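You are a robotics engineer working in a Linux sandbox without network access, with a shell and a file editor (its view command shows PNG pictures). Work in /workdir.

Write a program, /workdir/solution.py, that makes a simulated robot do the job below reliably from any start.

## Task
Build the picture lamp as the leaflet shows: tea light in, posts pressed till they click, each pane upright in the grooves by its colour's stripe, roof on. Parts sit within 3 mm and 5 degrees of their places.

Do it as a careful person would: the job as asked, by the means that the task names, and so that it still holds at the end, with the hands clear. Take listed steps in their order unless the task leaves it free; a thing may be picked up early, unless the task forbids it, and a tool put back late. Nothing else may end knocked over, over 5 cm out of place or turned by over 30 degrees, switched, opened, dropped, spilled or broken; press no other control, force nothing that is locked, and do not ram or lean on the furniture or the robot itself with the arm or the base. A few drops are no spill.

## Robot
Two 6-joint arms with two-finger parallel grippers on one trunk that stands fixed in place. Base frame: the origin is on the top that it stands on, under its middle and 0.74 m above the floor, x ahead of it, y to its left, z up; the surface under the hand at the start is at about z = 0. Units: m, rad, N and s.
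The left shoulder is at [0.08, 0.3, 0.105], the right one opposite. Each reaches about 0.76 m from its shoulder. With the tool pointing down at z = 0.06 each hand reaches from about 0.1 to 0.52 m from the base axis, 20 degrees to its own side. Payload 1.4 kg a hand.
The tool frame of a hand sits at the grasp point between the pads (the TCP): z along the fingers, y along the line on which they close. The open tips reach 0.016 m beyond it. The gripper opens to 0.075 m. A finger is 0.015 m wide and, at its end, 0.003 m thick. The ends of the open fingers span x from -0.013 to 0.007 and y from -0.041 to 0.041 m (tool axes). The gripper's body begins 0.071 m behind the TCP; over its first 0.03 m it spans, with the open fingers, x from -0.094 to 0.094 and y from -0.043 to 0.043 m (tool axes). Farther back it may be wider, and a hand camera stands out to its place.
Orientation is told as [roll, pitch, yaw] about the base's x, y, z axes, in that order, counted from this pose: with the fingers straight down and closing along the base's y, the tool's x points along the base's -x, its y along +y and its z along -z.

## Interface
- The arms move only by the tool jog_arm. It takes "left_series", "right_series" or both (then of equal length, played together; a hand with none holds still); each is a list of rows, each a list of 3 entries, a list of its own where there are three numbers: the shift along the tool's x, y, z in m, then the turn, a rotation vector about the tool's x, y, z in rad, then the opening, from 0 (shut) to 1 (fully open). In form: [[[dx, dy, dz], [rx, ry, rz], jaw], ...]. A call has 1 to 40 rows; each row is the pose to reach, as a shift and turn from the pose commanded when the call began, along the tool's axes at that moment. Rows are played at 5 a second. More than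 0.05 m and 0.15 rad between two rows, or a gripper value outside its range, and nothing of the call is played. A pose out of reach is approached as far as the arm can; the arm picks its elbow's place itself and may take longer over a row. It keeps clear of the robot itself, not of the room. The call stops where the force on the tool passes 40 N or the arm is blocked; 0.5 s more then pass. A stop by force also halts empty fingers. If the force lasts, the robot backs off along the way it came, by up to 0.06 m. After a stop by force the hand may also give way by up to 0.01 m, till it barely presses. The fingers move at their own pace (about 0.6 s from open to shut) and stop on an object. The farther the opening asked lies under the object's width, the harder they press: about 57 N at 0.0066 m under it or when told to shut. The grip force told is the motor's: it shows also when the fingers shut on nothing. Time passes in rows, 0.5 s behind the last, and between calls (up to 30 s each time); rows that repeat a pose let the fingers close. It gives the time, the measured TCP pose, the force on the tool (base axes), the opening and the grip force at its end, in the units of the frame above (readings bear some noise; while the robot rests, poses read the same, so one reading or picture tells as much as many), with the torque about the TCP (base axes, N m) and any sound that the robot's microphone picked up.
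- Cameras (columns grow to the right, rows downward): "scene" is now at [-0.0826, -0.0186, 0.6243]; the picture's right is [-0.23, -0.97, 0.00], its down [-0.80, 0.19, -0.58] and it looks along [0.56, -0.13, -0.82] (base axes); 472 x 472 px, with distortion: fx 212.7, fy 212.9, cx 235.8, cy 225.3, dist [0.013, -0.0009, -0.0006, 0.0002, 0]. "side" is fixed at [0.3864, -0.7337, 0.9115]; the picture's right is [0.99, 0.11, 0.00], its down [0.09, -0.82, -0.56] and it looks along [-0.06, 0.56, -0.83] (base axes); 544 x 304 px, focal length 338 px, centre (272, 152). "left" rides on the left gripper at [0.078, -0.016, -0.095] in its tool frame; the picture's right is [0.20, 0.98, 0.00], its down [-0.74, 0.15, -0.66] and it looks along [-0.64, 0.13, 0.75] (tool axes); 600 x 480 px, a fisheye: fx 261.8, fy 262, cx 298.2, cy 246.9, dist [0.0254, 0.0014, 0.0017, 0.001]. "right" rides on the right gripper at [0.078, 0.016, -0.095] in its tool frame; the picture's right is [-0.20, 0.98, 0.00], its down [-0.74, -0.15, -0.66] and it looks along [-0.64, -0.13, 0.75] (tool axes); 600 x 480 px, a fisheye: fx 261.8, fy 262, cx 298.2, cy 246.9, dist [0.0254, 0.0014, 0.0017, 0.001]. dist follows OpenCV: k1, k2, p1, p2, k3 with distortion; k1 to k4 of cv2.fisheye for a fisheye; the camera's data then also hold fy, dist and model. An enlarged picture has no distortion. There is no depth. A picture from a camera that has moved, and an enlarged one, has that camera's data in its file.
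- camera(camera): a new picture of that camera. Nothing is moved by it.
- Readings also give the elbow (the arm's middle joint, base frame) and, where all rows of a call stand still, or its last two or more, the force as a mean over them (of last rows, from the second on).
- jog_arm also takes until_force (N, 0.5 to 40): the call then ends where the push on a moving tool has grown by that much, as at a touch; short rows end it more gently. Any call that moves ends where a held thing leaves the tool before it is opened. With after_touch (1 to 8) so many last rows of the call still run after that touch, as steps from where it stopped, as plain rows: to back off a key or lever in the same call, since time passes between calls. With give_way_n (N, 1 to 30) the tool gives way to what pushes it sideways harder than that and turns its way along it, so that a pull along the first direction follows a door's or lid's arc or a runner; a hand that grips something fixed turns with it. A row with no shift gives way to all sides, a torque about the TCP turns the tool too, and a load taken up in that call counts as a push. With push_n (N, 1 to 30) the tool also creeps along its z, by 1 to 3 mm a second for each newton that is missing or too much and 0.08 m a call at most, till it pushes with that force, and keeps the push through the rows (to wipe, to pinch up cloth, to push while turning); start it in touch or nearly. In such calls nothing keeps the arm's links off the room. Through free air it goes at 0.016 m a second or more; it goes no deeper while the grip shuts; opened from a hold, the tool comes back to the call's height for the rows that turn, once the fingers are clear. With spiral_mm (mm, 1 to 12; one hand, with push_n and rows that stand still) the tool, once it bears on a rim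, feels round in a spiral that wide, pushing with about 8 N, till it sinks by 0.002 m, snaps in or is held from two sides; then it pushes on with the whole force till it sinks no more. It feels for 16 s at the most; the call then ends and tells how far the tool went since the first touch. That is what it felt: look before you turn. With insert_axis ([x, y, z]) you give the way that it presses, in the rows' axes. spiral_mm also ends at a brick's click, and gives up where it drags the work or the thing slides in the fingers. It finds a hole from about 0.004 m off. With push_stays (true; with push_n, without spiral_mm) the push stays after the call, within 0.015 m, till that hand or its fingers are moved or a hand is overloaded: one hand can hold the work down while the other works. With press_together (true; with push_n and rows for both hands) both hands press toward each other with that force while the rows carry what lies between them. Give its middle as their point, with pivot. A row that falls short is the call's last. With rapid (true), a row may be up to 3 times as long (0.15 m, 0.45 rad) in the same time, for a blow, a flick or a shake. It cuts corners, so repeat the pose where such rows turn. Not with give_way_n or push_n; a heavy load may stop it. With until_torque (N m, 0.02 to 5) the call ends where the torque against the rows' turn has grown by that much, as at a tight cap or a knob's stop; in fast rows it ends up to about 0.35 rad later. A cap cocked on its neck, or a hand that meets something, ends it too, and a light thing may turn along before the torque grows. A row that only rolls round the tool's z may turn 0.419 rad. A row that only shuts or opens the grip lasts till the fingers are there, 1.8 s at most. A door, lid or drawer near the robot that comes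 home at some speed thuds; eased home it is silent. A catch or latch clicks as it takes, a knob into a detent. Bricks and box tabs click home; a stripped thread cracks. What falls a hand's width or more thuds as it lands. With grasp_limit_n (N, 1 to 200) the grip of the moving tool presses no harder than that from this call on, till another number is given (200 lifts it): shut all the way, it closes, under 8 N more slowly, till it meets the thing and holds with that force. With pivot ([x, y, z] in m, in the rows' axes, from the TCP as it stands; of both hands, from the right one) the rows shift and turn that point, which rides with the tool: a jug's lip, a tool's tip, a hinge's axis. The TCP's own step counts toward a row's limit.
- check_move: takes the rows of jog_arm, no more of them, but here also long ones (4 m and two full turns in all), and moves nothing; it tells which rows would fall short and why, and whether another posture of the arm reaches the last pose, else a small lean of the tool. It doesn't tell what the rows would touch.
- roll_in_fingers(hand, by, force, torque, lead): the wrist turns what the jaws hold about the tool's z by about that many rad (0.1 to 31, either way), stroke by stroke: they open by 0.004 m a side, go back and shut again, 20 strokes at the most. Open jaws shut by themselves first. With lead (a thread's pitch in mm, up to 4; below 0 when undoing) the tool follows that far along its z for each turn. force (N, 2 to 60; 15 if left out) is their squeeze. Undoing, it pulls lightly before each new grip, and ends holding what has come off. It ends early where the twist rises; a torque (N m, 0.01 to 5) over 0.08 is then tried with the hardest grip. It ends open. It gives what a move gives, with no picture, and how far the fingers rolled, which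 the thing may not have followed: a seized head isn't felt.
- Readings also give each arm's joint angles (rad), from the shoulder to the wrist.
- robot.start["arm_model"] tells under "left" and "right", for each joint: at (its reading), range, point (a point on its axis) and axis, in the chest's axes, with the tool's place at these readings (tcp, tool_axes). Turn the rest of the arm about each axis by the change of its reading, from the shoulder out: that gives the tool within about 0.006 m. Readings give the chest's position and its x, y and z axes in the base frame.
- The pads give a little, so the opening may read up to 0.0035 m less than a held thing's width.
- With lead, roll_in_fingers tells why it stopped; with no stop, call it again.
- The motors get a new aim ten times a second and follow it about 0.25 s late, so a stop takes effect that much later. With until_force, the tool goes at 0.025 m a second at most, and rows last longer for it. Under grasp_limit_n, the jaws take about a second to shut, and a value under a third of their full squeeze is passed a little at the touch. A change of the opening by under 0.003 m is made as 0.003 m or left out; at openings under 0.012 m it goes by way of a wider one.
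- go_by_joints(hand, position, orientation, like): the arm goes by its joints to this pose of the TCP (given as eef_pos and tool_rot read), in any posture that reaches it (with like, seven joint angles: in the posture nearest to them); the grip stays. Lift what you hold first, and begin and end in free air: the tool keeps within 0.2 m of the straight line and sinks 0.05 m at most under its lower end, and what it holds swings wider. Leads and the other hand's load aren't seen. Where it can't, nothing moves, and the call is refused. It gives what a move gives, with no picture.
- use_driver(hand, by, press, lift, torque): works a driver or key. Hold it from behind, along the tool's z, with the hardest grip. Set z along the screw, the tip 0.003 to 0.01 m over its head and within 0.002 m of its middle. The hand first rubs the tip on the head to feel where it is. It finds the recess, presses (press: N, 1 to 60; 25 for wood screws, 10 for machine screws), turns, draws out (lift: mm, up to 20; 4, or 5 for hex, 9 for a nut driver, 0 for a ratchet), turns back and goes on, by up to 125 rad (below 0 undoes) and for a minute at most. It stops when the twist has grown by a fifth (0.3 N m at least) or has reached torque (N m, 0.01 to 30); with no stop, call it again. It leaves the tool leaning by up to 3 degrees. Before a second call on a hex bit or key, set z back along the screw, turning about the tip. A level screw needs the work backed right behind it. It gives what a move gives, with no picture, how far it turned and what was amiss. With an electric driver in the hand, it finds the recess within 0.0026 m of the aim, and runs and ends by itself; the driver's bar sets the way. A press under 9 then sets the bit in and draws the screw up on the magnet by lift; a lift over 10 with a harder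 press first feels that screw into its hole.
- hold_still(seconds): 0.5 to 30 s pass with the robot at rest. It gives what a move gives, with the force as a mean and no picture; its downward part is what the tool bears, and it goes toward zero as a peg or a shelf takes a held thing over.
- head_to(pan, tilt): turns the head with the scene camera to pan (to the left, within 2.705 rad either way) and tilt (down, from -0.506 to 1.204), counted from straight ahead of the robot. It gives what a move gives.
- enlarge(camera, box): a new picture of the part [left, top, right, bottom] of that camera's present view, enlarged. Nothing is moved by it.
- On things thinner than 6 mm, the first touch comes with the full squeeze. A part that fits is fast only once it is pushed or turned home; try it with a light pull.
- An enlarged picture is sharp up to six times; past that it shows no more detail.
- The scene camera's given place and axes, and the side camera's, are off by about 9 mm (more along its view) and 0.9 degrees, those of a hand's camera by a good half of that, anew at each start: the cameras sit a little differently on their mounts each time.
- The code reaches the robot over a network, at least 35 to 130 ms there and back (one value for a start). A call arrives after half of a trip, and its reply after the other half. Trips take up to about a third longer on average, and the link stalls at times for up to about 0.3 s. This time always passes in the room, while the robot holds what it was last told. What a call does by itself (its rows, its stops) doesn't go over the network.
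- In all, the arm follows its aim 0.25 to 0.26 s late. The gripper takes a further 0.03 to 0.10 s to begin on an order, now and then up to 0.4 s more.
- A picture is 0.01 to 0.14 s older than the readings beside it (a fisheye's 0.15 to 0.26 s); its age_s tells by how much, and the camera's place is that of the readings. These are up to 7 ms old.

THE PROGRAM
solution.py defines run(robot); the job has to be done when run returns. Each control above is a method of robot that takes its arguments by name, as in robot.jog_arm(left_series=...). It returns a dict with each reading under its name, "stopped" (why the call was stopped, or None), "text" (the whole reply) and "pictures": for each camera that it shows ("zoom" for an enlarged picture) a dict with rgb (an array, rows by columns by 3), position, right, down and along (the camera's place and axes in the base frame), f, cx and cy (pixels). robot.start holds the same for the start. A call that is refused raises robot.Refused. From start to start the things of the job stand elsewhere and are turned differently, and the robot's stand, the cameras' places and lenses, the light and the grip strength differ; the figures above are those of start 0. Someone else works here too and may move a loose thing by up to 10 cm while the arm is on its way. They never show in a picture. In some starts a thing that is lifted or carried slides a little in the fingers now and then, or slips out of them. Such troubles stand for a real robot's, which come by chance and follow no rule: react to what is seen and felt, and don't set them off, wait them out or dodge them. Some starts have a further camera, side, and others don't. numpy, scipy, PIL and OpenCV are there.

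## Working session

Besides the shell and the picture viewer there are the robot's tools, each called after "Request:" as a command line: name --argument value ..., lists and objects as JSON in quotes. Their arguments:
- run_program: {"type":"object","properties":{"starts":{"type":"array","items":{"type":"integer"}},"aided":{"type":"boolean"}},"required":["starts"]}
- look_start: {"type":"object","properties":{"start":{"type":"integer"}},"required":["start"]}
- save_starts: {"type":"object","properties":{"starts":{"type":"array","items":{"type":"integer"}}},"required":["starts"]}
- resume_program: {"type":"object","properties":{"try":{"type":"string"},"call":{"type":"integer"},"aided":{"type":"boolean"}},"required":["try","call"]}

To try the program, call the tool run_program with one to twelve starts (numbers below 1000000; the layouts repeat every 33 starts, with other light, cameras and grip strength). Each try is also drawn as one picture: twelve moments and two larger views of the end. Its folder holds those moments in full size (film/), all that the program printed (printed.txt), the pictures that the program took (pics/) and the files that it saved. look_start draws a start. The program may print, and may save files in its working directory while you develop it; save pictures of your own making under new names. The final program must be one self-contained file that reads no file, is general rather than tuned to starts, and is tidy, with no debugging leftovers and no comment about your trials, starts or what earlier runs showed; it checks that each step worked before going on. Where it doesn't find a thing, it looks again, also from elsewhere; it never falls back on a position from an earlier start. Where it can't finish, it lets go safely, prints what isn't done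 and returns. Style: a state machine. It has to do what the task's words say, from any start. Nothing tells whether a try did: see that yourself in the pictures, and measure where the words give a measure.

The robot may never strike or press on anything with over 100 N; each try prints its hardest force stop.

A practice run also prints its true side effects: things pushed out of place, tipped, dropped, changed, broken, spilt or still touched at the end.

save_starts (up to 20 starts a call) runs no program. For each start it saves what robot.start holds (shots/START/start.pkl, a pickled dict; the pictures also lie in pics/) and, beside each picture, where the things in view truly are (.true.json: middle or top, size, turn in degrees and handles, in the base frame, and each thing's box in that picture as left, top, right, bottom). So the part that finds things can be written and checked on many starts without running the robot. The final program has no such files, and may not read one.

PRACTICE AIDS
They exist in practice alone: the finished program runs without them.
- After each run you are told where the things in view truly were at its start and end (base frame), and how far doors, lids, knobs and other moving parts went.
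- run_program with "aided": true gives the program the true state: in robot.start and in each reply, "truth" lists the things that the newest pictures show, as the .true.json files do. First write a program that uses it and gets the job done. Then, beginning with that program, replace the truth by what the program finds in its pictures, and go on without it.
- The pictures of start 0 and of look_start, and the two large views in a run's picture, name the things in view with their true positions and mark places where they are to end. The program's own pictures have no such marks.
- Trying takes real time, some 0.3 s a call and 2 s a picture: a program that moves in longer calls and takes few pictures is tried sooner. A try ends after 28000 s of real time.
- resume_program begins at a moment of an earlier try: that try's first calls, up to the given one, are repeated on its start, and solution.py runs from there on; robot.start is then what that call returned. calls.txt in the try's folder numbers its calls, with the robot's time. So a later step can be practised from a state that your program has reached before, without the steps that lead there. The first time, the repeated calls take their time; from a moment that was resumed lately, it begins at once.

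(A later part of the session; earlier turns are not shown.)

```bash
cd /workdir && cat src/i_plans.py
```

```text
# ---------------------------------------------------------------- choosing arm and grasp

TURNS, TURN_LEFT_OVER = np.radians(np.arange(-48, 49, 8)), np.radians(25)


def grip(tilt, height, along=0.0, yaw=0.0):
    """The tool's pose in a part's frame: from above, tilted by some degrees with the camera on the lower side."""
    return pose(R=rz(np.radians(yaw))) @ pose(np.array([along, 0, height]) * MM, ry(-np.radians(tilt)) @ DOWN)


def backed(T, distance):
    """The tool drawn back from a grasp, halfway between its own axis and straight up."""
    return shifted(T, unit(UP - T[:3, 2]) * distance)


def turned(T, angle):
    return T @ pose(R=rz(angle))


@dataclasses.dataclass(eq=False)
class Kind:
    """How a kind of part is handled; lengths in mm.

    A part goes in tilted, with its lowest corner a little inside the opening. It is wiggled toward that corner
    and then set upright, which finds a tight fit from farther off than its play. The corner is one on the
    camera's side: drawn toward the robot, a soft arm eases off its load, while pushed away it digs in.
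    Places in the opening are told as how far aside and how far back they lie.
    """
    grips: list     # tool poses in the part's frame, each with a cost
    turns: int      # in how many ways round it fits alike
    width: float    # the jaws on it
    opening: float  # the jaws round it
    squeeze: float  # N
    lift: float     # how far it rises to come free
    entry: float    # how far above its seat it meets the lamp
    corner: tuple   # the corner that goes in first
    tilt: float     # rad
    inset: tuple    # where it is lowered
    dip: float      # how deep the corner goes there
    wiggle: list    # the places that it is then sent to, each with how much deeper
    bite: float     # how deep the part is when it is set upright

    def ways(self, T):
        return [turned(T, 2 * np.pi * k / self.turns) for k in range(self.turns)]


LIGHT_KIND = Kind(
    grips=[(grip(tilt, 8 + np.hypot(16, 7.3) * np.cos(np.radians(abs(tilt) - 25)), -1 - tilt / 6), abs(tilt - 10) / 40)
           for tilt in (10, 20, 0, 30, 38, 45, -10, -20)],
    turns=18, width=38, opening=60, squeeze=5, lift=30, entry=RING_TOP - DECK, corner=(0, LIGHT_RADIUS),
    tilt=0.09, inset=(0, -2), dip=1.2, bite=5,
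    wiggle=[(0, 0, 0), (0, 1.5, 0), (2, 2, 0.5), (-2, 2, 1), (1.5, 2, 1.5), (-1.5, 2, 2), (0, 1.5, 2.5)])
POST_KIND = Kind(
    grips=[(grip(tilt, 94), abs(tilt - 25) / 40 + (tilt > 45)) for tilt in (10, 20, 30, 37, 44, 51, 58, 0, -10)],
    turns=4, width=16, opening=36, squeeze=200, lift=40, entry=PEG, corner=(5, 5),
    tilt=0.28, inset=(-2, -3), dip=1.5, bite=6,
    wiggle=[(1, -3, 0), (5, -2, 0), (5, 0, 0), (2.5, 1.5, 0.3), (1.5, 3, 1), (5, 1, 1), (1.5, 3, 2), (2.5, 1.5, 2.5)])
PANE_KIND = Kind(
    grips=[(grip(tilt, height, along), abs(tilt - 30) / 50 + abs(height - 80) / 80 + abs(along) / 60)
           for tilt, height, along in [(10, 80, -10), (20, 80, 0), (30, 80, 0), (40, 80, 0), (50, 88, 0), (58, 91, 0),
                                       (20, 64, 0), (30, 64, 0), (40, 64, 0), (20, 50, 0), (45, 89, -18),
                                       (55, 90, -18), (0, 64, 18), (-15, 64, 18)]],
    turns=2, width=PANE_THICK, opening=22, squeeze=200, lift=30, entry=POST_LENGTH - PEG, corner=(0, PANE_HALF),
    tilt=0.11, inset=(0, -1.8), dip=3, bite=12,
    wiggle=[(0, 0, 0), (1, 1.5, 0), (-1, 2.5, 0.3), (0.6, 3.2, 0.8), (0, 3.2, 1.6), (0, 3, 2.5)])
ROOF_KIND = Kind(
    grips=[(grip(tilt, 54, -2, yaw), abs(tilt - 30) / 40 + abs(yaw) / 200)
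           for tilt in (10, 20, 30, 40, 50) for yaw in (0, -22, 22, 45)],
    turns=4, width=2 * KNOB_RADIUS, opening=44, squeeze=200, lift=30, entry=ROOF_SEAT, corner=(0, 61),
    tilt=0, inset=(0, 0), dip=2, bite=ROOF_SEAT, wiggle=[(0, 0, 1)])


@dataclasses.dataclass(eq=False)
class Step:
    """A part that the lamp needs: its seat in the lamp's frame, and the group that has it."""
    name: str
    kind: Kind
    shape: Shape
    seat: np.ndarray
    source: Group

    def stock(self):
        """The parts that would do, by name, with their poses in the source's frame."""
        if self.source.T is None:
            return {}
        if self.source.shape is self.shape:
            return {None: np.eye(4)}
        return {name: T for name, (shape, T) in self.source.parts.items() if shape is self.shape}


@dataclasses.dataclass(eq=False)
class Plan:
    """Which arm takes which part with which grip; turn and seat are the ways round that it is taken and set."""
    cost: float
    step: Step = None
    arm: Arm = None
    name: object = None
    turn: np.ndarray = None
    grip: np.ndarray = None
    seat: np.ndarray = None
    mirror: float = 1.0

    def point(self, place):
        """A place in the opening, in the seat's frame."""
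        return np.array([-place[1], self.mirror * place[0], 0.0]) * MM

    @property
    def corner(self):
        return self.point(self.step.kind.corner)

    def poised(self, height, place=(0, 0), tilt=0.0):
        """The part's pose in the lamp's frame, with its leading corner so high over a place."""
        return self.seat @ pose(self.corner + self.point(place) + UP * height * MM,
                                rot(np.cross(UP, unit(self.corner)) * tilt)) @ pose(-self.corner)


def stance_cost(chain, poses, room, hand):
    """How awkward some tool poses are: zero with the joints and the hand well clear, infinite if impossible."""
    angles = [chain.joints(T) for T in poses]
    spare = min(slack(q) for q in angles)
    if spare < 0.02:
        return np.inf
    clear = min(room.spare(chain.side, T, hand) for T in poses)
    if clear < 1 * MM:
        return np.inf
    twisted, stretched = 0.2 * angles[0][4] ** 2 + 0.05 * angles[0][5] ** 2, max(0, 1.0 - angles[0][2])
    return 2 * max(0, 1 - spare / 0.2) ** 2 + 2 * max(0, 1 - clear / 0.008) ** 2 + twisted + stretched


def pick_cost(kind, chain, tool, room):
    poses = [tool, shifted(tool, UP * kind.lift * MM * 0.7), chain.eased(backed(tool, 0.06), 0.2)]
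    return stance_cost(chain, poses, room, hand_balls(chain.side, kind.opening))


def place_cost(plan, lamp, room):
    kind, chain = plan.step.kind, plan.arm.chain
    poses = [lamp @ plan.poised(height, kind.inset, tilt) @ plan.grip
             for height, tilt in ((0, 0), (kind.entry - kind.bite, kind.tilt), (kind.entry + 10, kind.tilt))]
    return stance_cost(chain, poses + [backed(poses[0], 0.04)], room, hand_balls(chain.side, kind.opening))


def cheapest(plans):
    return min(plans, key=lambda plan: plan.cost, default=Plan(np.inf))


class Planner:
    """Weighs the ways to do the steps, for the bench as it stands; failures counts what has gone wrong before."""

    def __init__(self, bench, failures):
        self.bench, self.failures = bench, failures
        self.rooms = {arm: bench.room(arm) for arm in bench.arms}
        self.pick = functools.cache(self.pick)

    def choices(self, step, grips):
        """The arms and grips for a step, the cheapest first."""
        return sorted((Plan(cost + 0.3 * (arm is not self.bench.out) + self.failures[step.name, arm, id(G)]
                            + 0.3 * self.failures[step.name, arm], step, arm, grip=G)
                       for arm in self.bench.arms for G, cost in grips), key=lambda plan: plan.cost)

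    def room(self, arm, lamp, present=()):
        """The room with the lamp at some pose, and the parts of some steps counted as in it."""
        group = self.bench.lamp
        parts = [(group.shape, np.eye(4)), *group.parts.values(), *((step.shape, step.seat) for step in present)]
        return self.bench.room(arm, group, [(shape, lamp @ T) for shape, T in parts])

    def pick(self, step, arm, grip_bytes):
        """The best way to take a part for a step with some grip."""
        kind, G = step.kind, np.frombuffer(grip_bytes).reshape(4, 4)
        return cheapest(Plan(pick_cost(kind, arm.chain, step.source.T @ T @ turn @ G, self.rooms[arm]), name=name, turn=turn)
                        for name, T in step.stock().items() for turn in kind.ways(np.eye(4)))

    def plan(self, step, lamp, present=()):
        """The best plan for a step, with the lamp at some pose."""
        kind, best = step.kind, Plan(np.inf)
        rooms = {arm: self.room(arm, lamp, present) for arm in self.bench.arms}
        for plan in self.choices(step, kind.grips):
            if plan.cost < best.cost:
                pick = self.pick(step, plan.arm, plan.grip.tobytes())
                for seat in kind.ways(step.seat) if plan.cost + pick.cost < best.cost else ():
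                    mirror = np.copysign(1, apply(inv(lamp @ seat), SHOULDER[plan.arm.side])[1])
                    option = dataclasses.replace(plan, name=pick.name, turn=pick.turn, seat=seat, mirror=mirror)
                    option.cost += pick.cost + place_cost(option, lamp, rooms[plan.arm])
                    best = cheapest([best, option])
        return best

    def turning(self, posts, start, end):
        """How to take hold of a post to turn the lamp between two angles, counted from how it stands."""
        bench, best = self.bench, Plan(np.inf)
        around = Room(bench.bodies(bench.lamp) + bench.others)
        for angle in np.linspace(start, end, 12)[1:]:
            rim = apply(turned(bench.lamp.T, angle), square(70, DECK / 2))
            if around.clearance(np.column_stack([rim, np.zeros(4)])) < 4 * MM:
                return best
        stances = [turned(bench.lamp.T, angle) for angle in np.linspace(start, end, 4)]
        rooms = {arm: [self.room(arm, T) for T in stances] for arm in bench.arms}
        for plan in (plan for step in posts for plan in self.choices(step, POST_KIND.grips[1:5])):
            for seat in POST_KIND.ways(plan.step.seat):
                worst = 0.0
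                for T, room in zip(stances, rooms[plan.arm]):
                    if plan.cost + worst < best.cost:
                        worst = max(worst, pick_cost(POST_KIND, plan.arm.chain, T @ seat @ plan.grip, room))
                best = cheapest([best, dataclasses.replace(plan, cost=plan.cost + worst, seat=seat)])
        return best

    def arrange(self, posts, pairs, now):
        """By how much to turn the lamp now, and which panes to set then.

        The wrist cannot hold a pane upright that faces the arm squarely. So one facing pair of panes may go in
        with the lamp turned any way, and the other pair with the lamp back near the way it stood.
        now: how far the lamp is turned from that way.
        """
        lamp, pairs = self.bench.lamp.T, sorted(pairs, key=len)
        panes, toll = pairs[0] + pairs[1], 1 + self.failures["turn"]

        @functools.cache
        def cost(pair, turn):
            return sum(self.plan(step, turned(lamp, turn - now), panes).cost for step in pairs[pair])

        @functools.cache
        def effort(start, end):
            return 0 if start == end else toll + abs(end - start) / 2 + self.turning(posts, start - now, end - now).cost

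        if cost(0, now) + cost(1, now) < 0.8 * len(panes) and abs(now) < TURN_LEFT_OVER:
            return 0.0, panes
        turns = [now, *TURNS] if len(pairs[1]) == 2 else [now]
        options = sorted((cost(pair, first) + cost(1 - pair, last) + toll * (first != now) + toll * (last != first),
                          pair, first, last)
                         for pair in ((0, 1) if len(pairs[0]) == 2 else (0,))
                         for first in (turns if pairs[0] else [now]) for last in turns if abs(last) < TURN_LEFT_OVER)
        best = np.inf, 0.0, panes
        for least, pair, first, last in options:
            if least < best[0]:
                total = cost(pair, first) + cost(1 - pair, last) + effort(now, first) + effort(first, last)
                if total < best[0]:
                    best = (total, first - now, pairs[pair]) if pairs[pair] else (total, last - now, pairs[1])
        return best[1:]
```

```bash
cd /workdir && cat src/l_job.py
```

```text
# ---------------------------------------------------------------- the job

SOCKETS = [pose(R @ np.array([SOCKET, SOCKET, DECK - PEG]) * MM) for R in QUARTERS]
GROOVES = [pose(R @ np.array([SOCKET, 0, DECK]) * MM, R @ QUARTERS[1]) for R in QUARTERS]


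class Job:
    """The state machine. Each state does one thing, checks it, and gives the next state."""

    def __init__(self, robot):
        self.bench, self.stages, self.plan = Bench(robot), [], None
        self.home, self.goal_turn, self.tries, self.failures = None, 0.0, 0, collections.Counter()

    # -------- states: getting ready

    def prepare(self):
        for arm in self.bench.arms:
            arm.calibrate()
            yaw = arm.posture[0]
            arm.sweep([arm.posture, np.array([yaw, -0.25, 1.75, 1.45, 0, 0]),
                       np.array([yaw / 2, -0.6, 1.75, 1.1, 0, 0]), PARK])
        return self.survey

    def list_steps(self, stripes):
        bench = self.bench
        self.home = bench.lamp.T
        self.stages = [
            [Step("tea light", LIGHT_KIND, TEA_LIGHT, pose(UP * DECK * MM), bench.light)],
            [Step(f"post {k + 1}", POST_KIND, POST, seat, bench.posts) for k, seat in enumerate(SOCKETS)],
            [Step(f"{PANE_COLOURS[colour]} pane", PANE_KIND, PANES[colour], seat, bench.panes)
             for colour, seat in zip(stripes, GROOVES)],
            [Step("roof", ROOF_KIND, ROOF, pose(UP * (DECK - PEG + POST_LENGTH - ROOF_SEAT) * MM), bench.roof)]]

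    def undone(self, stage):
        return [step for step in stage if step.name not in self.bench.lamp.parts]

    def choose(self):
        stage = next((stage for stage in self.stages if self.undone(stage)), None)
        if stage is None:
            return self.finish
        steps, lamp, planner = self.undone(stage), self.bench.lamp.T, Planner(self.bench, self.failures)
        if stage[0].kind is PANE_KIND:
            pairs = [self.undone(stage[k::2]) for k in (0, 1)]
            self.goal_turn, steps = planner.arrange(self.stages[1], pairs, heading(inv(self.home) @ lamp))
            if self.goal_turn:
                self.plan = planner.turning(self.stages[1], 0, self.goal_turn)
                return self.turn_lamp if self.plan.arm in self.bench.belief.sighted else self.take_bearings
        self.plan, self.tries = max((planner.plan(step, lamp) for step in steps), key=self.urgency), 0
        if self.plan.cost == np.inf:
            raise Setback(f"no arm can bring the {steps[0].name} to its place")
        return self.reach if self.plan.arm in self.bench.belief.sighted else self.take_bearings

    def urgency(self, plan):
        """Far seats come first, since parts in the near ones would hide them."""
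        if plan.arm is None:
            return -np.inf
        return norm((self.bench.lamp.T @ plan.seat)[:3, 3] - SHOULDER[plan.arm.side])

    # -------- states: taking a part

    def close_in(self, arm, group, goal, spot):
        """Brings the open hand to just short of a grasp, given in a group's frame; gives the last pictures."""
        self.bench.bring(arm, backed(group.T @ goal, 0.09))
        self.bench.observe(arm, group, radius=0.04)
        arm.go(arm.chain.eased(backed(group.T @ goal, 0.04)))
        return self.bench.observe(arm, group, apply(group.T, spot))

    def take_hold(self, arm, group, goal, kind):
        arm.go(backed(group.T @ goal, 0.02), group.T @ goal, speed=0.012)
        if norm(gap(group.T @ goal, arm.tool)[:3]) > 1.2 * MM:
            arm.go(group.T @ goal, rest=1)
        arm.set_jaw(0, grasp_limit_n=kind.squeeze)
        if not holds(arm, kind):
            raise Setback("the fingers have missed the part")

    def take_bearings(self):
        """An arm's first look goes to the base, which shows best how far the hand is from its readings."""
        plan, bench = self.plan, self.bench
        bench.bring(plan.arm, backed(bench.lamp.T @ plan.seat @ plan.grip, 0.09))
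        bench.observe(plan.arm, bench.lamp, radius=0.04)
        return self.choose

    def reach(self):
        plan, bench = self.plan, self.bench
        arm, source, kind = plan.arm, plan.step.source, plan.step.kind
        part = plan.step.stock()[plan.name]
        arm.jaw = kind.opening * MM
        pictures = self.close_in(arm, source, part @ plan.turn @ plan.grip, apply(part, plan.step.shape.box * 1.1))
        if plan.name is not None:
            part, support = bench.measure_part(arm, pictures, source, plan.name, [0.001, 0.001, 0.0005] + [0.03] * 3)
            source.parts[plan.name] = plan.step.shape, part
        return self.grasp

    def grasp(self):
        plan = self.plan
        arm, source, kind = plan.arm, plan.step.source, plan.step.kind
        part = plan.step.stock()[plan.name] @ plan.turn
        self.take_hold(arm, source, part @ plan.grip, kind)
        self.bench.observe(arm, source)
        arm.grasped = inv(arm.tool) @ source.T @ part
        arm.load = plan.step.shape, arm.grasped
        if plan.name is None:
            source.T = None
        else:
            del source.parts[plan.name]
            self.bench.belief.doubt(source, 0.002, 0.02)
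        T = arm.tool
        arm.go(shifted(T, UP * kind.lift * MM * 0.7), arm.chain.eased(shifted(T, UP * kind.lift * MM)), speed=0.015)
        return self.carry

    # -------- states: setting a part

    def tool_for(self, height, place=(0, 0), tilt=0.0):
        """The tool's pose that holds the part so over its seat."""
        return self.bench.lamp.T @ self.plan.poised(height, place, tilt) @ inv(self.plan.arm.load[1])

    def offset(self):
        """Where the part's leading corner is from where it belongs, in mm along the seat's axes."""
        plan = self.plan
        return (apply(inv(self.bench.lamp.T @ plan.seat) @ plan.arm.held[1], plan.corner) - plan.corner) / MM

    def watch(self, radius=0.0):
        """Looks at the lamp and the held part, and gives the offset."""
        plan, bench = self.plan, self.bench
        spot = apply(plan.arm.held[1], plan.corner + corners([-0.022, -0.022, -0.01], [0.022, 0.022, 0.03]))
        seen = bench.measure_load(plan.arm, bench.observe(plan.arm, bench.lamp, spot, radius=radius))
        if not seen and self.offset()[2] > plan.step.kind.entry:
            raise Setback(f"the {plan.step.name} is not seen in the fingers")
        return self.offset()

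    def sink(self, height, place, tilt, extra):
        """Lowers the part to a height or till it rests; gives the extra way that the joints' friction called for."""
        for _ in range(4):
            self.plan.arm.press([self.tool_for(height - extra, place, tilt)] * 2)
            above = self.offset()[2] - height
            if above < 0.7 or self.plan.arm.force[2] > 6:
                break
            extra += min(above, 1.2)
        return extra

    def carry(self):
        arm, kind = self.plan.arm, self.plan.step.kind
        self.bench.bring(arm, self.tool_for(kind.entry + 40, kind.inset, kind.tilt))
        self.watch(radius=0.04)
        return self.line_up

    def line_up(self):
        plan, kind = self.plan, self.plan.step.kind
        for attempt, height in enumerate((9, 3, 2, 2)):
            plan.arm.go(self.tool_for(kind.entry + height, kind.inset, kind.tilt), speed=0.015)
            if norm((self.watch() - plan.point(kind.inset) / MM)[:2]) < 1.8 and attempt > 0:
                break
        return self.enter

    def enter(self):
        arm, kind = self.plan.arm, self.plan.step.kind
        low, deep, last = kind.entry - kind.dip, kind.entry - kind.bite, np.array(kind.wiggle[-1])
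        extra = self.sink(low, kind.inset, kind.tilt, 0.3)
        self.watch()
        arm.press([self.tool_for(low - extra - more, place, kind.tilt) for *place, more in kind.wiggle])
        extra = self.sink(low - last[2], last[:2], kind.tilt, extra)
        self.watch()
        arm.press([self.tool_for(deep - extra + (low - last[2] - deep) * share, last[:2] * share ** 0.5, kind.tilt * share)
                   for share in (0.85, 0.7, 0.5, 0.3, 0.1, 0)])
        self.sink(deep, (0, 0), 0, extra)
        return self.lower if self.watch()[2] < deep + 0.45 * kind.bite else self.withdraw

    def withdraw(self):
        arm, kind = self.plan.arm, self.plan.step.kind
        self.tries += 1
        arm.press([arm.tool] + [shifted(arm.tool, UP * rise * MM) for rise in np.linspace(4, kind.bite + 8, 4)])
        if self.tries > 4:
            raise Setback(f"the {self.plan.step.name} does not go in")
        self.watch()
        return self.line_up

    def lower(self):
        arm, kind = self.plan.arm, self.plan.step.kind
        height = kind.entry - kind.bite
        while height > 0:
            start, height = height, max(height - 30, 0)
            arm.press([self.tool_for(at) for at in np.linspace(start, height, 7)[1:]] + [self.tool_for(height)])
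            if self.watch()[2] > height + 5:
                raise Setback(f"the {self.plan.step.name} sticks")
        return self.press_home if kind is POST_KIND else self.set_down

    def press_home(self):
        arm = self.plan.arm
        for force in range(0, 36, 4):
            reply = arm.push((self.bench.lamp.T @ self.plan.seat)[:3, 3], force, 4)
            if reply.get("heard") or reply["stopped"]:
                break
        arm.press([self.tool_for(0)] * 3)
        if not reply.get("heard"):
            raise Setback(f"the {self.plan.step.name} does not click")
        return self.release

    def set_down(self):
        self.sink(0, (0, 0), 0, 1)
        return self.release

    def let_go(self, arm, kind):
        arm.load = None
        arm.set_jaw(kind.opening * MM, grasp_limit_n=200)
        T = arm.tool
        arm.go(*(arm.chain.eased(backed(T, distance)) for distance in (0.03, 0.06)), speed=0.02)
        self.bench.belief.doubt(self.bench.lamp, 0.002, 0.02)

    def release(self):
        self.let_go(self.plan.arm, self.plan.step.kind)
        self.bench.lamp.parts[self.plan.step.name] = self.plan.step.shape, self.plan.seat
        return self.inspect

    def inspect(self):
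        plan, bench = self.plan, self.bench
        pictures = bench.observe(plan.arm, bench.lamp, apply(bench.lamp.T @ plan.seat, plan.step.shape.box * 1.1))
        T, support = bench.measure_part(plan.arm, pictures, bench.lamp, plan.step.name, [0.003] * 3 + [0.04] * 3)
        trace('inspect', plan.step.name, support, _six(gap(plan.seat, T)))
        return self.choose

    def turn_lamp(self):
        plan, lamp = self.plan, self.bench.lamp
        arm, goal = plan.arm, plan.seat @ plan.grip
        arm.jaw = POST_KIND.opening * MM
        self.close_in(arm, lamp, goal, apply(plan.seat, POST.box * 1.1))
        self.take_hold(arm, lamp, goal, POST_KIND)
        held = inv(lamp.T) @ arm.tool
        way = [turned(lamp.T, angle) @ held for angle in np.linspace(0, self.goal_turn, 12)]
        arm.follow(way, speed=0.008, touching=True)
        for _ in range(4):
            short, aim = gap(arm.tool, way[-1]) * [1, 1, 0, 0, 0, 1], arm.aim
            if abs(short[5]) > 0.02:
                arm.press([twist(short * share, aim[:3, 3]) @ aim for share in (0.3, 0.6, 0.9, 0.9)])
        lamp.T = levelled(arm.tool @ inv(held))
        arm.press([twist(gap(arm.aim, arm.tool) * share, arm.aim[:3, 3]) @ arm.aim for share in (0.4, 0.8, 0.8)])
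        self.let_go(arm, POST_KIND)
        self.failures["turn"] += 0.25
        self.bench.observe(arm, lamp, radius=0.012)
        return self.choose

    def finish(self):
        self.bench.park()


def holds(arm, kind):
    return -3.6 < arm.opening / MM - kind.width < 2.5 and arm.opening > 0.8 * MM


def run(robot):
    state = Job(robot).prepare
    while state:
        state = state()
```

```bash
cd /workdir && cat src/g_arm.py src/h_world.py src/j_bench.py
```

```text
# ---------------------------------------------------------------- the arms

STROKE = 0.075
STIFFNESS = np.array([200, 200, 170, 38, 25, 15])


class Setback(Exception):
    """A step did not work out."""


class Lost(Setback):
    """A thing is not where it was."""

    def __init__(self, group):
        super().__init__(f"the {group.name} is not seen")
        self.group = group


class Arm:
    """One arm. Poses here are true ones; errors holds how far the readings are off.

    errors: six joint offsets, then a shift and a turn of the tool that hold only near its present posture.
    """

    def __init__(self, robot, side):
        self.robot, self.side, self.nominal = robot, side, NOMINAL[side]
        self.note(robot.start)
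        self.home = self.posture
        wide = robot.start["pictures"].get(side) or robot.camera(camera=side)["pictures"][side]
        self.lens, self.white = Lens(wide), table_colour(wide["rgb"])
        self.mount = self.given_mount = inv(self.reading) @ self.lens.T
        self.errors, self.jaw, self.command = np.zeros(12), STROKE, self.reading
        self.load = self.grasped = None

    def note(self, reply):
        turn = Rotation.from_euler("xyz", reply[f"{self.side}_tool_rot"]).as_matrix()
        self.reading = pose(reply[f"{self.side}_eef_pos"], turn @ DOWN)
        self.opening, self.force = reply[f"{self.side}_opening"], np.array(reply[f"{self.side}_force"])
        self.torque = np.array(reply[f"{self.side}_wrist_torque"])
        return reply

    def true_pose(self, reading, errors):
        T = Chain(self.side, errors[:6], self.home).forward(self.nominal.joints(reading))
        return twist(errors[6:], T[:3, 3]) @ T

    @property
    def chain(self):
        return Chain(self.side, self.errors[:6], self.home)

    @property
    def tool(self):
        return self.true_pose(self.reading, self.errors)

    @property
    def aim(self):
        return self.true_pose(self.command, self.errors)

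    @property
    def held(self):
        """The load as a body."""
        return self.load[0], self.tool @ self.load[1]

    @property
    def camera(self):
        return self.tool @ self.mount

    @property
    def posture(self):
        return self.nominal.joints(self.reading)

    def reading_at(self, T):
        q = self.chain.joints(pose(T[:3, 3] - self.errors[6:9], rot(-self.errors[9:]) @ T[:3, :3]))
        return self.nominal.forward(np.clip(q, JOINT_LOW + 0.005, JOINT_HIGH - 0.005))

    def hand_bodies(self):
        fingers = [(shape, pose([0, sign * self.opening / 2, 0])) for sign, shape in FINGERS.items()]
        return [(shape, self.tool @ T) for shape, T in fingers + [(PALM, np.eye(4))]]

    def balls(self):
        hand = hand_balls(self.side, round(max(self.jaw, self.opening) / MM))
        return hand if self.load is None else np.vstack([hand, load_balls(*self.load)])

    def play(self, poses, touching=False, **options):
        """Moves through the poses, one to a row, and gives the last reply.

        In free air, part of the distance by which the hand trails its last command is made up for.
        """
        if not touching:
            self.command = twist(0.6 * gap(self.command, self.reading), self.command[:3, 3]) @ self.command
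        for first in range(0, len(poses), 40):
            aims = [self.reading_at(T) for T in poses[first:first + 40]]
            rows = [[D[:3, 3].tolist(), rotvec(D[:3, :3]).tolist(), float(self.jaw / STROKE)]
                    for D in (inv(self.command) @ aim for aim in aims)]
            reply = self.note(self.robot.jog_arm(**{f"{self.side}_series": rows}, **options))
            if reply["stopped"] or any("out of reach" in key for key in reply):
                self.command = self.reading
                break
            self.command = aims[-1]
        return reply

    def follow(self, poses, speed=0.04, rest=2, **options):
        """Moves along closely spaced poses, by so many metres a row at most, starting and ending gently."""
        steps = [gap(A, B) for A, B in itertools.pairwise(poses)]
        way = np.cumsum([0] + [max(norm(step[:3]), norm(step[3:]) * 0.3, 1e-9) for step in steps])
        marks, stride = [0.0], 0.0
        while marks[-1] < way[-1]:
            stride = min(speed, stride + 0.012, max(0.55 * (way[-1] - marks[-1]), 0.004))
            marks.append(min(marks[-1] + stride, way[-1]))
        rows = []
        for at in np.interp(marks[1:], way, np.arange(len(way))):
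            k = min(int(at), len(steps) - 1)
            rows.append(twist(steps[k] * (at - k), poses[k][:3, 3]) @ poses[k])
        return self.play(rows + rows[-1:] * rest, **options)

    def go(self, *poses, **options):
        """Moves in straight lines through free air."""
        self.check(self.follow([self.tool, *poses], **options), poses[-1])

    def travel(self, goal, room):
        """Moves to some joint angles by a way that keeps clear of the room."""
        way = find_way(self.chain, self.posture, goal, room, self.balls())
        if way is None:
            raise Setback(f"there is no free way for the {self.side} arm")
        self.sweep(way)

    def sweep(self, way):
        """Moves through some joint angles."""
        angles = [a + (b - a) * t for a, b in itertools.pairwise(way)
                  for t in np.linspace(0, 1, int(norm(b - a) / 0.05) + 2)[1:]]
        self.go(*map(self.chain.forward, angles))

    def check(self, reply, goal):
        if reply["stopped"] or norm(self.tool[:3, 3] - goal[:3, 3]) > 0.015:
            raise Setback(f"the {self.side} arm fell short: {reply['stopped'] or 'out of reach'}")

    def press(self, poses):
        """Moves through the poses while touching something."""
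        if self.play(poses, touching=True)["stopped"]:
            raise Setback(f"the {self.side} hand has met too much resistance")

    def push(self, point, force, more):
        """Bends the soft joints so that the hand presses straight down at a point, by more than the present force."""
        down = np.append(-UP, np.cross(point - self.tool[:3, 3], -UP))
        wrench = down * more + 0.5 * (down * force + np.append(self.force, self.torque))
        forward, q = self.chain.forward, self.chain.joints(self.aim)
        J = np.stack([gap(forward(q), forward(q + step)) for step in np.eye(6) * 1e-6], 1) / 1e-6
        bend = J.T @ wrench / STIFFNESS
        return self.play([forward(q + bend * share) for share in (0.5, 1, 1)], touching=True)

    def set_jaw(self, opening, **options):
        self.jaw = opening
        return self.play([self.aim], touching=True, **options)

    def picture(self, points=None):
        """A wide picture, or one enlarged round some points."""
        if points is None:
            data = self.robot.camera(camera=self.side)["pictures"][self.side]
        else:
            data = enlarged(self.robot, self.side, self.lens, apply(inv(self.camera), points))
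        picture = Picture(data, self.white)
        self.reading = picture.T @ inv(self.given_mount)
        return picture

    def calibrate(self):
        """Finds the camera's true place on the hand from the sight of the open fingers."""
        spot = corners([-0.025, -0.052, -0.03], [0.015, 0.052, 0.024])
        picture = self.picture(apply(self.tool, spot))
        fingers = [(shape, pose([0, sign * self.opening / 2, 0])) for sign, shape in FINGERS.items()]
        camera = self.given_mount
        slides = grid(0.012, 0.001, camera[:3, :3], np.arange(-12, 13, 3) * MM)
        guess = slides[Pattern(fingers, camera[:3, 3], margin=1.2 * MM).scores(picture, camera, slides).argmax()]
        fit = Fit([picture], camera, [(shape, guess @ T) for shape, T in fingers], [0.005] * 3 + [0.002] * 3,
                  centre=camera[:3, 3])
        if fit.support > 0.6:
            self.mount = inv(fit.motion @ guess) @ camera
        return fit.support > 0.6
# ---------------------------------------------------------------- what is known

class Group:
    """A thing that stands on the table, with the parts that it holds, each as shape and pose in its frame."""

    def __init__(self, name, shape, T=None, parts=()):
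        self.name, self.shape, self.T, self.parts = name, shape, T, dict(parts)

    def bodies(self, without=None):
        return [(self.shape, self.T)] + [(shape, self.T @ T) for name, (shape, T) in self.parts.items()
                                         if name != without]

    def split(self):
        """The bodies that are rigid with the group, and those that have play in it."""
        firm = [shape is self.shape or (shape is POST and self.shape is not POST_HOLDER) for shape, _ in self.bodies()]
        return tuple([body for body, flag in zip(self.bodies(), firm) if flag == wanted] for wanted in (True, False))


class Belief:
    """A Kalman filter over the errors of both arms and the places of the groups."""

    OFFSETS = np.array([0.013, 0.012, 0.016, 0.055, 0.04, 0.05])
    SLOP = np.array([0.002] * 3 + [0.008] * 3)

    def __init__(self, arms, groups):
        self.index = {arm: slice(12 * k, 12 * k + 12) for k, arm in enumerate(arms)}
        self.index.update({group: slice(24 + 3 * k, 27 + 3 * k) for k, group in enumerate(groups)})
        self.P = np.diag(np.concatenate([self.OFFSETS, self.SLOP] * 2 + [[0.012, 0.012, 0.04]] * len(groups)) ** 2)
        self.last, self.sighted = {arm: arm.posture for arm in arms}, set()

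    def doubt(self, group, shift, turn):
        """Notes that a group may have moved."""
        part = self.index[group]
        self.P[part, part] += np.diag([shift, shift, turn]) ** 2

    def unsettle(self, arm):
        """Notes that a load may have bent an arm."""
        part = slice(self.index[arm].start + 6, self.index[arm].stop)
        self.P[part, part] += np.diag(self.SLOP ** 2)

    def age(self, arm):
        """The farther an arm has moved since its last look, the less its local error still holds."""
        keep = np.exp(-norm(arm.posture - self.last[arm]) / 1.5 - 0.01)
        part = slice(self.index[arm].start + 6, self.index[arm].stop)
        self.P[part] *= keep
        self.P[:, part] *= keep
        self.P[part, part] += np.diag(self.SLOP ** 2) * (1 - keep ** 2)
        arm.errors[6:] *= keep
        self.last[arm] = arm.posture

    def update(self, arm, group, seen, centre, information):
        """Takes in that the arm's camera has seen the group at a pose, with that information about the centre."""
        relative, anchor = inv(arm.tool) @ seen, apply(inv(seen), centre)

        def miss(x):
            placed = twist(np.array([*x[12:14], 0, 0, 0, x[14]]), group.T[:3, 3]) @ group.T
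            return gap(placed @ pose(anchor),
                       arm.true_pose(arm.reading, arm.errors + x[:12]) @ relative @ pose(anchor))

        noise = np.linalg.inv(information + np.eye(6)) + np.diag([1e-4] * 3 + [1e-3] * 3) ** 2
        used = np.r_[self.index[arm], self.index[group]]
        x, H = np.zeros(len(self.P)), np.zeros((6, len(self.P)))
        for attempt in range(4):
            now = miss(x[used])
            H[:, used] = np.stack([miss(x[used] + step) - now for step in np.eye(15) * 1e-6], 1) / 1e-6
            if attempt == 0 and now @ np.linalg.solve(H @ self.P @ H.T + noise, now) > 30:
                self.doubt(group, norm(now[:2]), abs(now[5]))
                self.unsettle(arm)
            S, surprise = H @ self.P @ H.T + noise, H @ x - now
            gain = self.P @ H.T @ np.linalg.inv(S)
            x = gain @ surprise
        self.P = self.P - gain @ S @ gain.T
        self.sighted.add(arm)
        for thing, part in self.index.items():
            if isinstance(thing, Arm):
                thing.errors = thing.errors + x[part]
            elif thing.T is not None:
                thing.T = twist(np.array([*x[part][:2], 0, 0, 0, x[part][2]]), thing.T[:3, 3]) @ thing.T
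        return surprise @ np.linalg.solve(S, surprise)
# ---------------------------------------------------------------- the bench

PARK = np.array([0, -0.6, 1.6, 0.6, 0, 0])


class Bench:
    """The arms and the things on the table, and the looks that keep track of them."""

    def __init__(self, robot):
        self.robot, self.arms, self.out = robot, [Arm(robot, side) for side in SIDES], None
        self.lamp, self.light, self.roof = Group("base", None), Group("tea light", TEA_LIGHT), Group("roof", ROOF)
        self.posts, self.panes = Group("post holder", POST_HOLDER), Group("pane holder", PANE_HOLDER)
        self.groups, self.others = [self.lamp, self.light, self.posts, self.panes, self.roof], []
        self.belief = Belief(self.arms, self.groups)

    def bodies(self, without=None):
        return [body for group in self.groups if group is not without and group.T is not None
                for body in group.bodies()]

    def room(self, arm, without=None, extra=()):
        """What an arm has to keep clear of while the other one is parked."""
        other = self.arms[1 - self.arms.index(arm)]
        return Room([*self.bodies(without), *self.others, *extra],
                    arm_balls(other.side, other.chain.forward(PARK), hand_balls(other.side, 75)[-17:]))

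    def bring(self, arm, T):
        """Takes an arm's tool to a pose, once the other arm is out of the way."""
        if self.out is not arm:
            self.park()
        self.out = arm
        arm.travel(arm.chain.joints(arm.chain.eased(T)), self.room(arm))

    def park(self):
        if self.out is not None:
            self.out.travel(PARK, self.room(self.out))
        self.out = None

    def locate(self, arm, group, picture, screens, radius):
        """The motion that takes a group to where a wide picture shows it, within a radius."""
        turns = (0,) if group is self.light else np.linspace(-3.5, 3.5, 5) * radius
        levels = (0,) if arm in self.belief.sighted else np.linspace(-0.02, 0.02, 5)
        motion, _ = sweep(picture, arm.camera, group.bodies(), group.T[:3, 3], radius, 0.002, turns, screens, levels)
        return Fit([picture], arm.camera, moved(group.bodies(), motion), [0.01] * 3 + [0.04] * 3, screens,
                   COARSE).motion @ motion

    def observe(self, arm, group, *spots, radius=0.0):
        """Measures a group with an arm's camera, and seeks it farther off where it is not as expected.

        spots: sets of points to be looked at closely. Gives the pictures.
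        """
        self.belief.age(arm)
        pictures = [arm.picture()] + [arm.picture(spot) for spot in spots]
        screens = arm.hand_bodies() + ([arm.held] if arm.load else []) + self.bodies(group)
        best = 0.0, None, None
        for reach in (reach for reach in (0.0, 0.012, 0.04) if reach >= radius and best[0] < 0.75):
            motion = self.locate(arm, group, pictures[0], screens, reach) if reach else np.eye(4)
            firm, loose = (moved(bodies, motion) for bodies in group.split())
            fit = Fit(pictures, arm.camera, firm, [0.004] * 3 + [0.025] * 3, screens + loose)
            seen = fit.motion @ motion @ group.T
            standing = abs(seen[2, 3]) < 0.012 and lean_of(seen) < 0.08 or arm not in self.belief.sighted
            if standing and fit.count > 25 and fit.support > best[0] + 0.03:
                best = fit.support, seen, fit
        support, seen, fit = best
        if support < 0.55:
            raise Lost(group)
        self.belief.update(arm, group, seen, fit.centre, fit.information)
        return pictures

    def measure_part(self, arm, pictures, group, name, spread, reaches=FINE):
        """Measures one part within its group; gives its pose in the group's frame and the fit's support."""
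        shape, T = group.parts[name][0], group.T @ group.parts[name][1]
        fit = Fit(pictures, arm.camera, [(shape, T)], spread,
                  arm.hand_bodies() + group.bodies(name) + self.bodies(group), reaches, T[:3, :3], T[:3, 3])
        return inv(group.T) @ fit.motion @ T, fit.support

    def measure_load(self, arm, pictures):
        """Measures how the part sits in the fingers; tells whether it is seen.

        One camera tells little of a part's distance. So the place at which it was grasped is trusted, with the
        part swinging about it, unless the pictures show that it has slid.
        """
        shape, tool, screens = arm.load[0], arm.tool, arm.hand_bodies() + self.bodies()
        T = tool @ arm.grasped
        pattern = Pattern([(shape, T)], arm.camera[:3, 3], screens, 1.2 * MM, 700)

        def ranked(slides, swings, distrust):
            slips = np.array(list(itertools.product(slides, slides, swings)))
            motions = np.array([twist(np.append(np.zeros(3), tool[:3, 1] * swing), tool[:3, 3]) for swing in swings])
            motions = np.tile(motions, (len(slides) ** 2, 1, 1))
            motions[:, :3, 3] += slips[:, :2] @ tool[:3, ::2].T
            scores = np.mean([pattern.scores(picture, arm.camera, motions) for picture in pictures], 0)
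            order = np.argsort(norm(slips * distrust) - scores)
            while len(order):
                yield motions[order[0]] @ T
                order = order[norm((slips[order] - slips[order[0]]) / [0.004, 0.004, 0.05]) > 1]

        def fitted(start, slide, swing):
            fit = Fit(pictures, arm.camera, [(shape, start)], [slide, 0.0003, slide, 0.005, swing, 0.005], screens,
                      (2.5, 1.5, 1, 0.6, 0.4), tool[:3, :3], tool[:3, 3])
            seat = inv(tool) @ fit.motion @ start
            return fit.support * (fit.count > 40) - 6 * norm((seat @ inv(arm.grasped))[:3, 3]), seat

        if not len(pattern.points):
            return False
        swings = np.linspace(-0.45, 0.45, 181)
        merit, seat = fitted(next(ranked([0.0], swings, 0.5)), 0.0001, 0.003)
        if merit < 0.68:
            starts = [tool @ arm.load[1], *itertools.islice(ranked([0.0], swings, 0), 2),
                      *itertools.islice(ranked(np.linspace(-0.015, 0.015, 21), swings[::5], [1, 1, 0.05]), 4)]
            better, slid = max((fitted(start, 0.002, 0.03) for start in starts), key=lambda result: result[0])
            if better > max(merit + 0.08, 0.5):
                merit, seat = better, slid
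                arm.grasped = slid
        if merit > 0.45:
            arm.load = shape, seat
        return merit > 0.45
```

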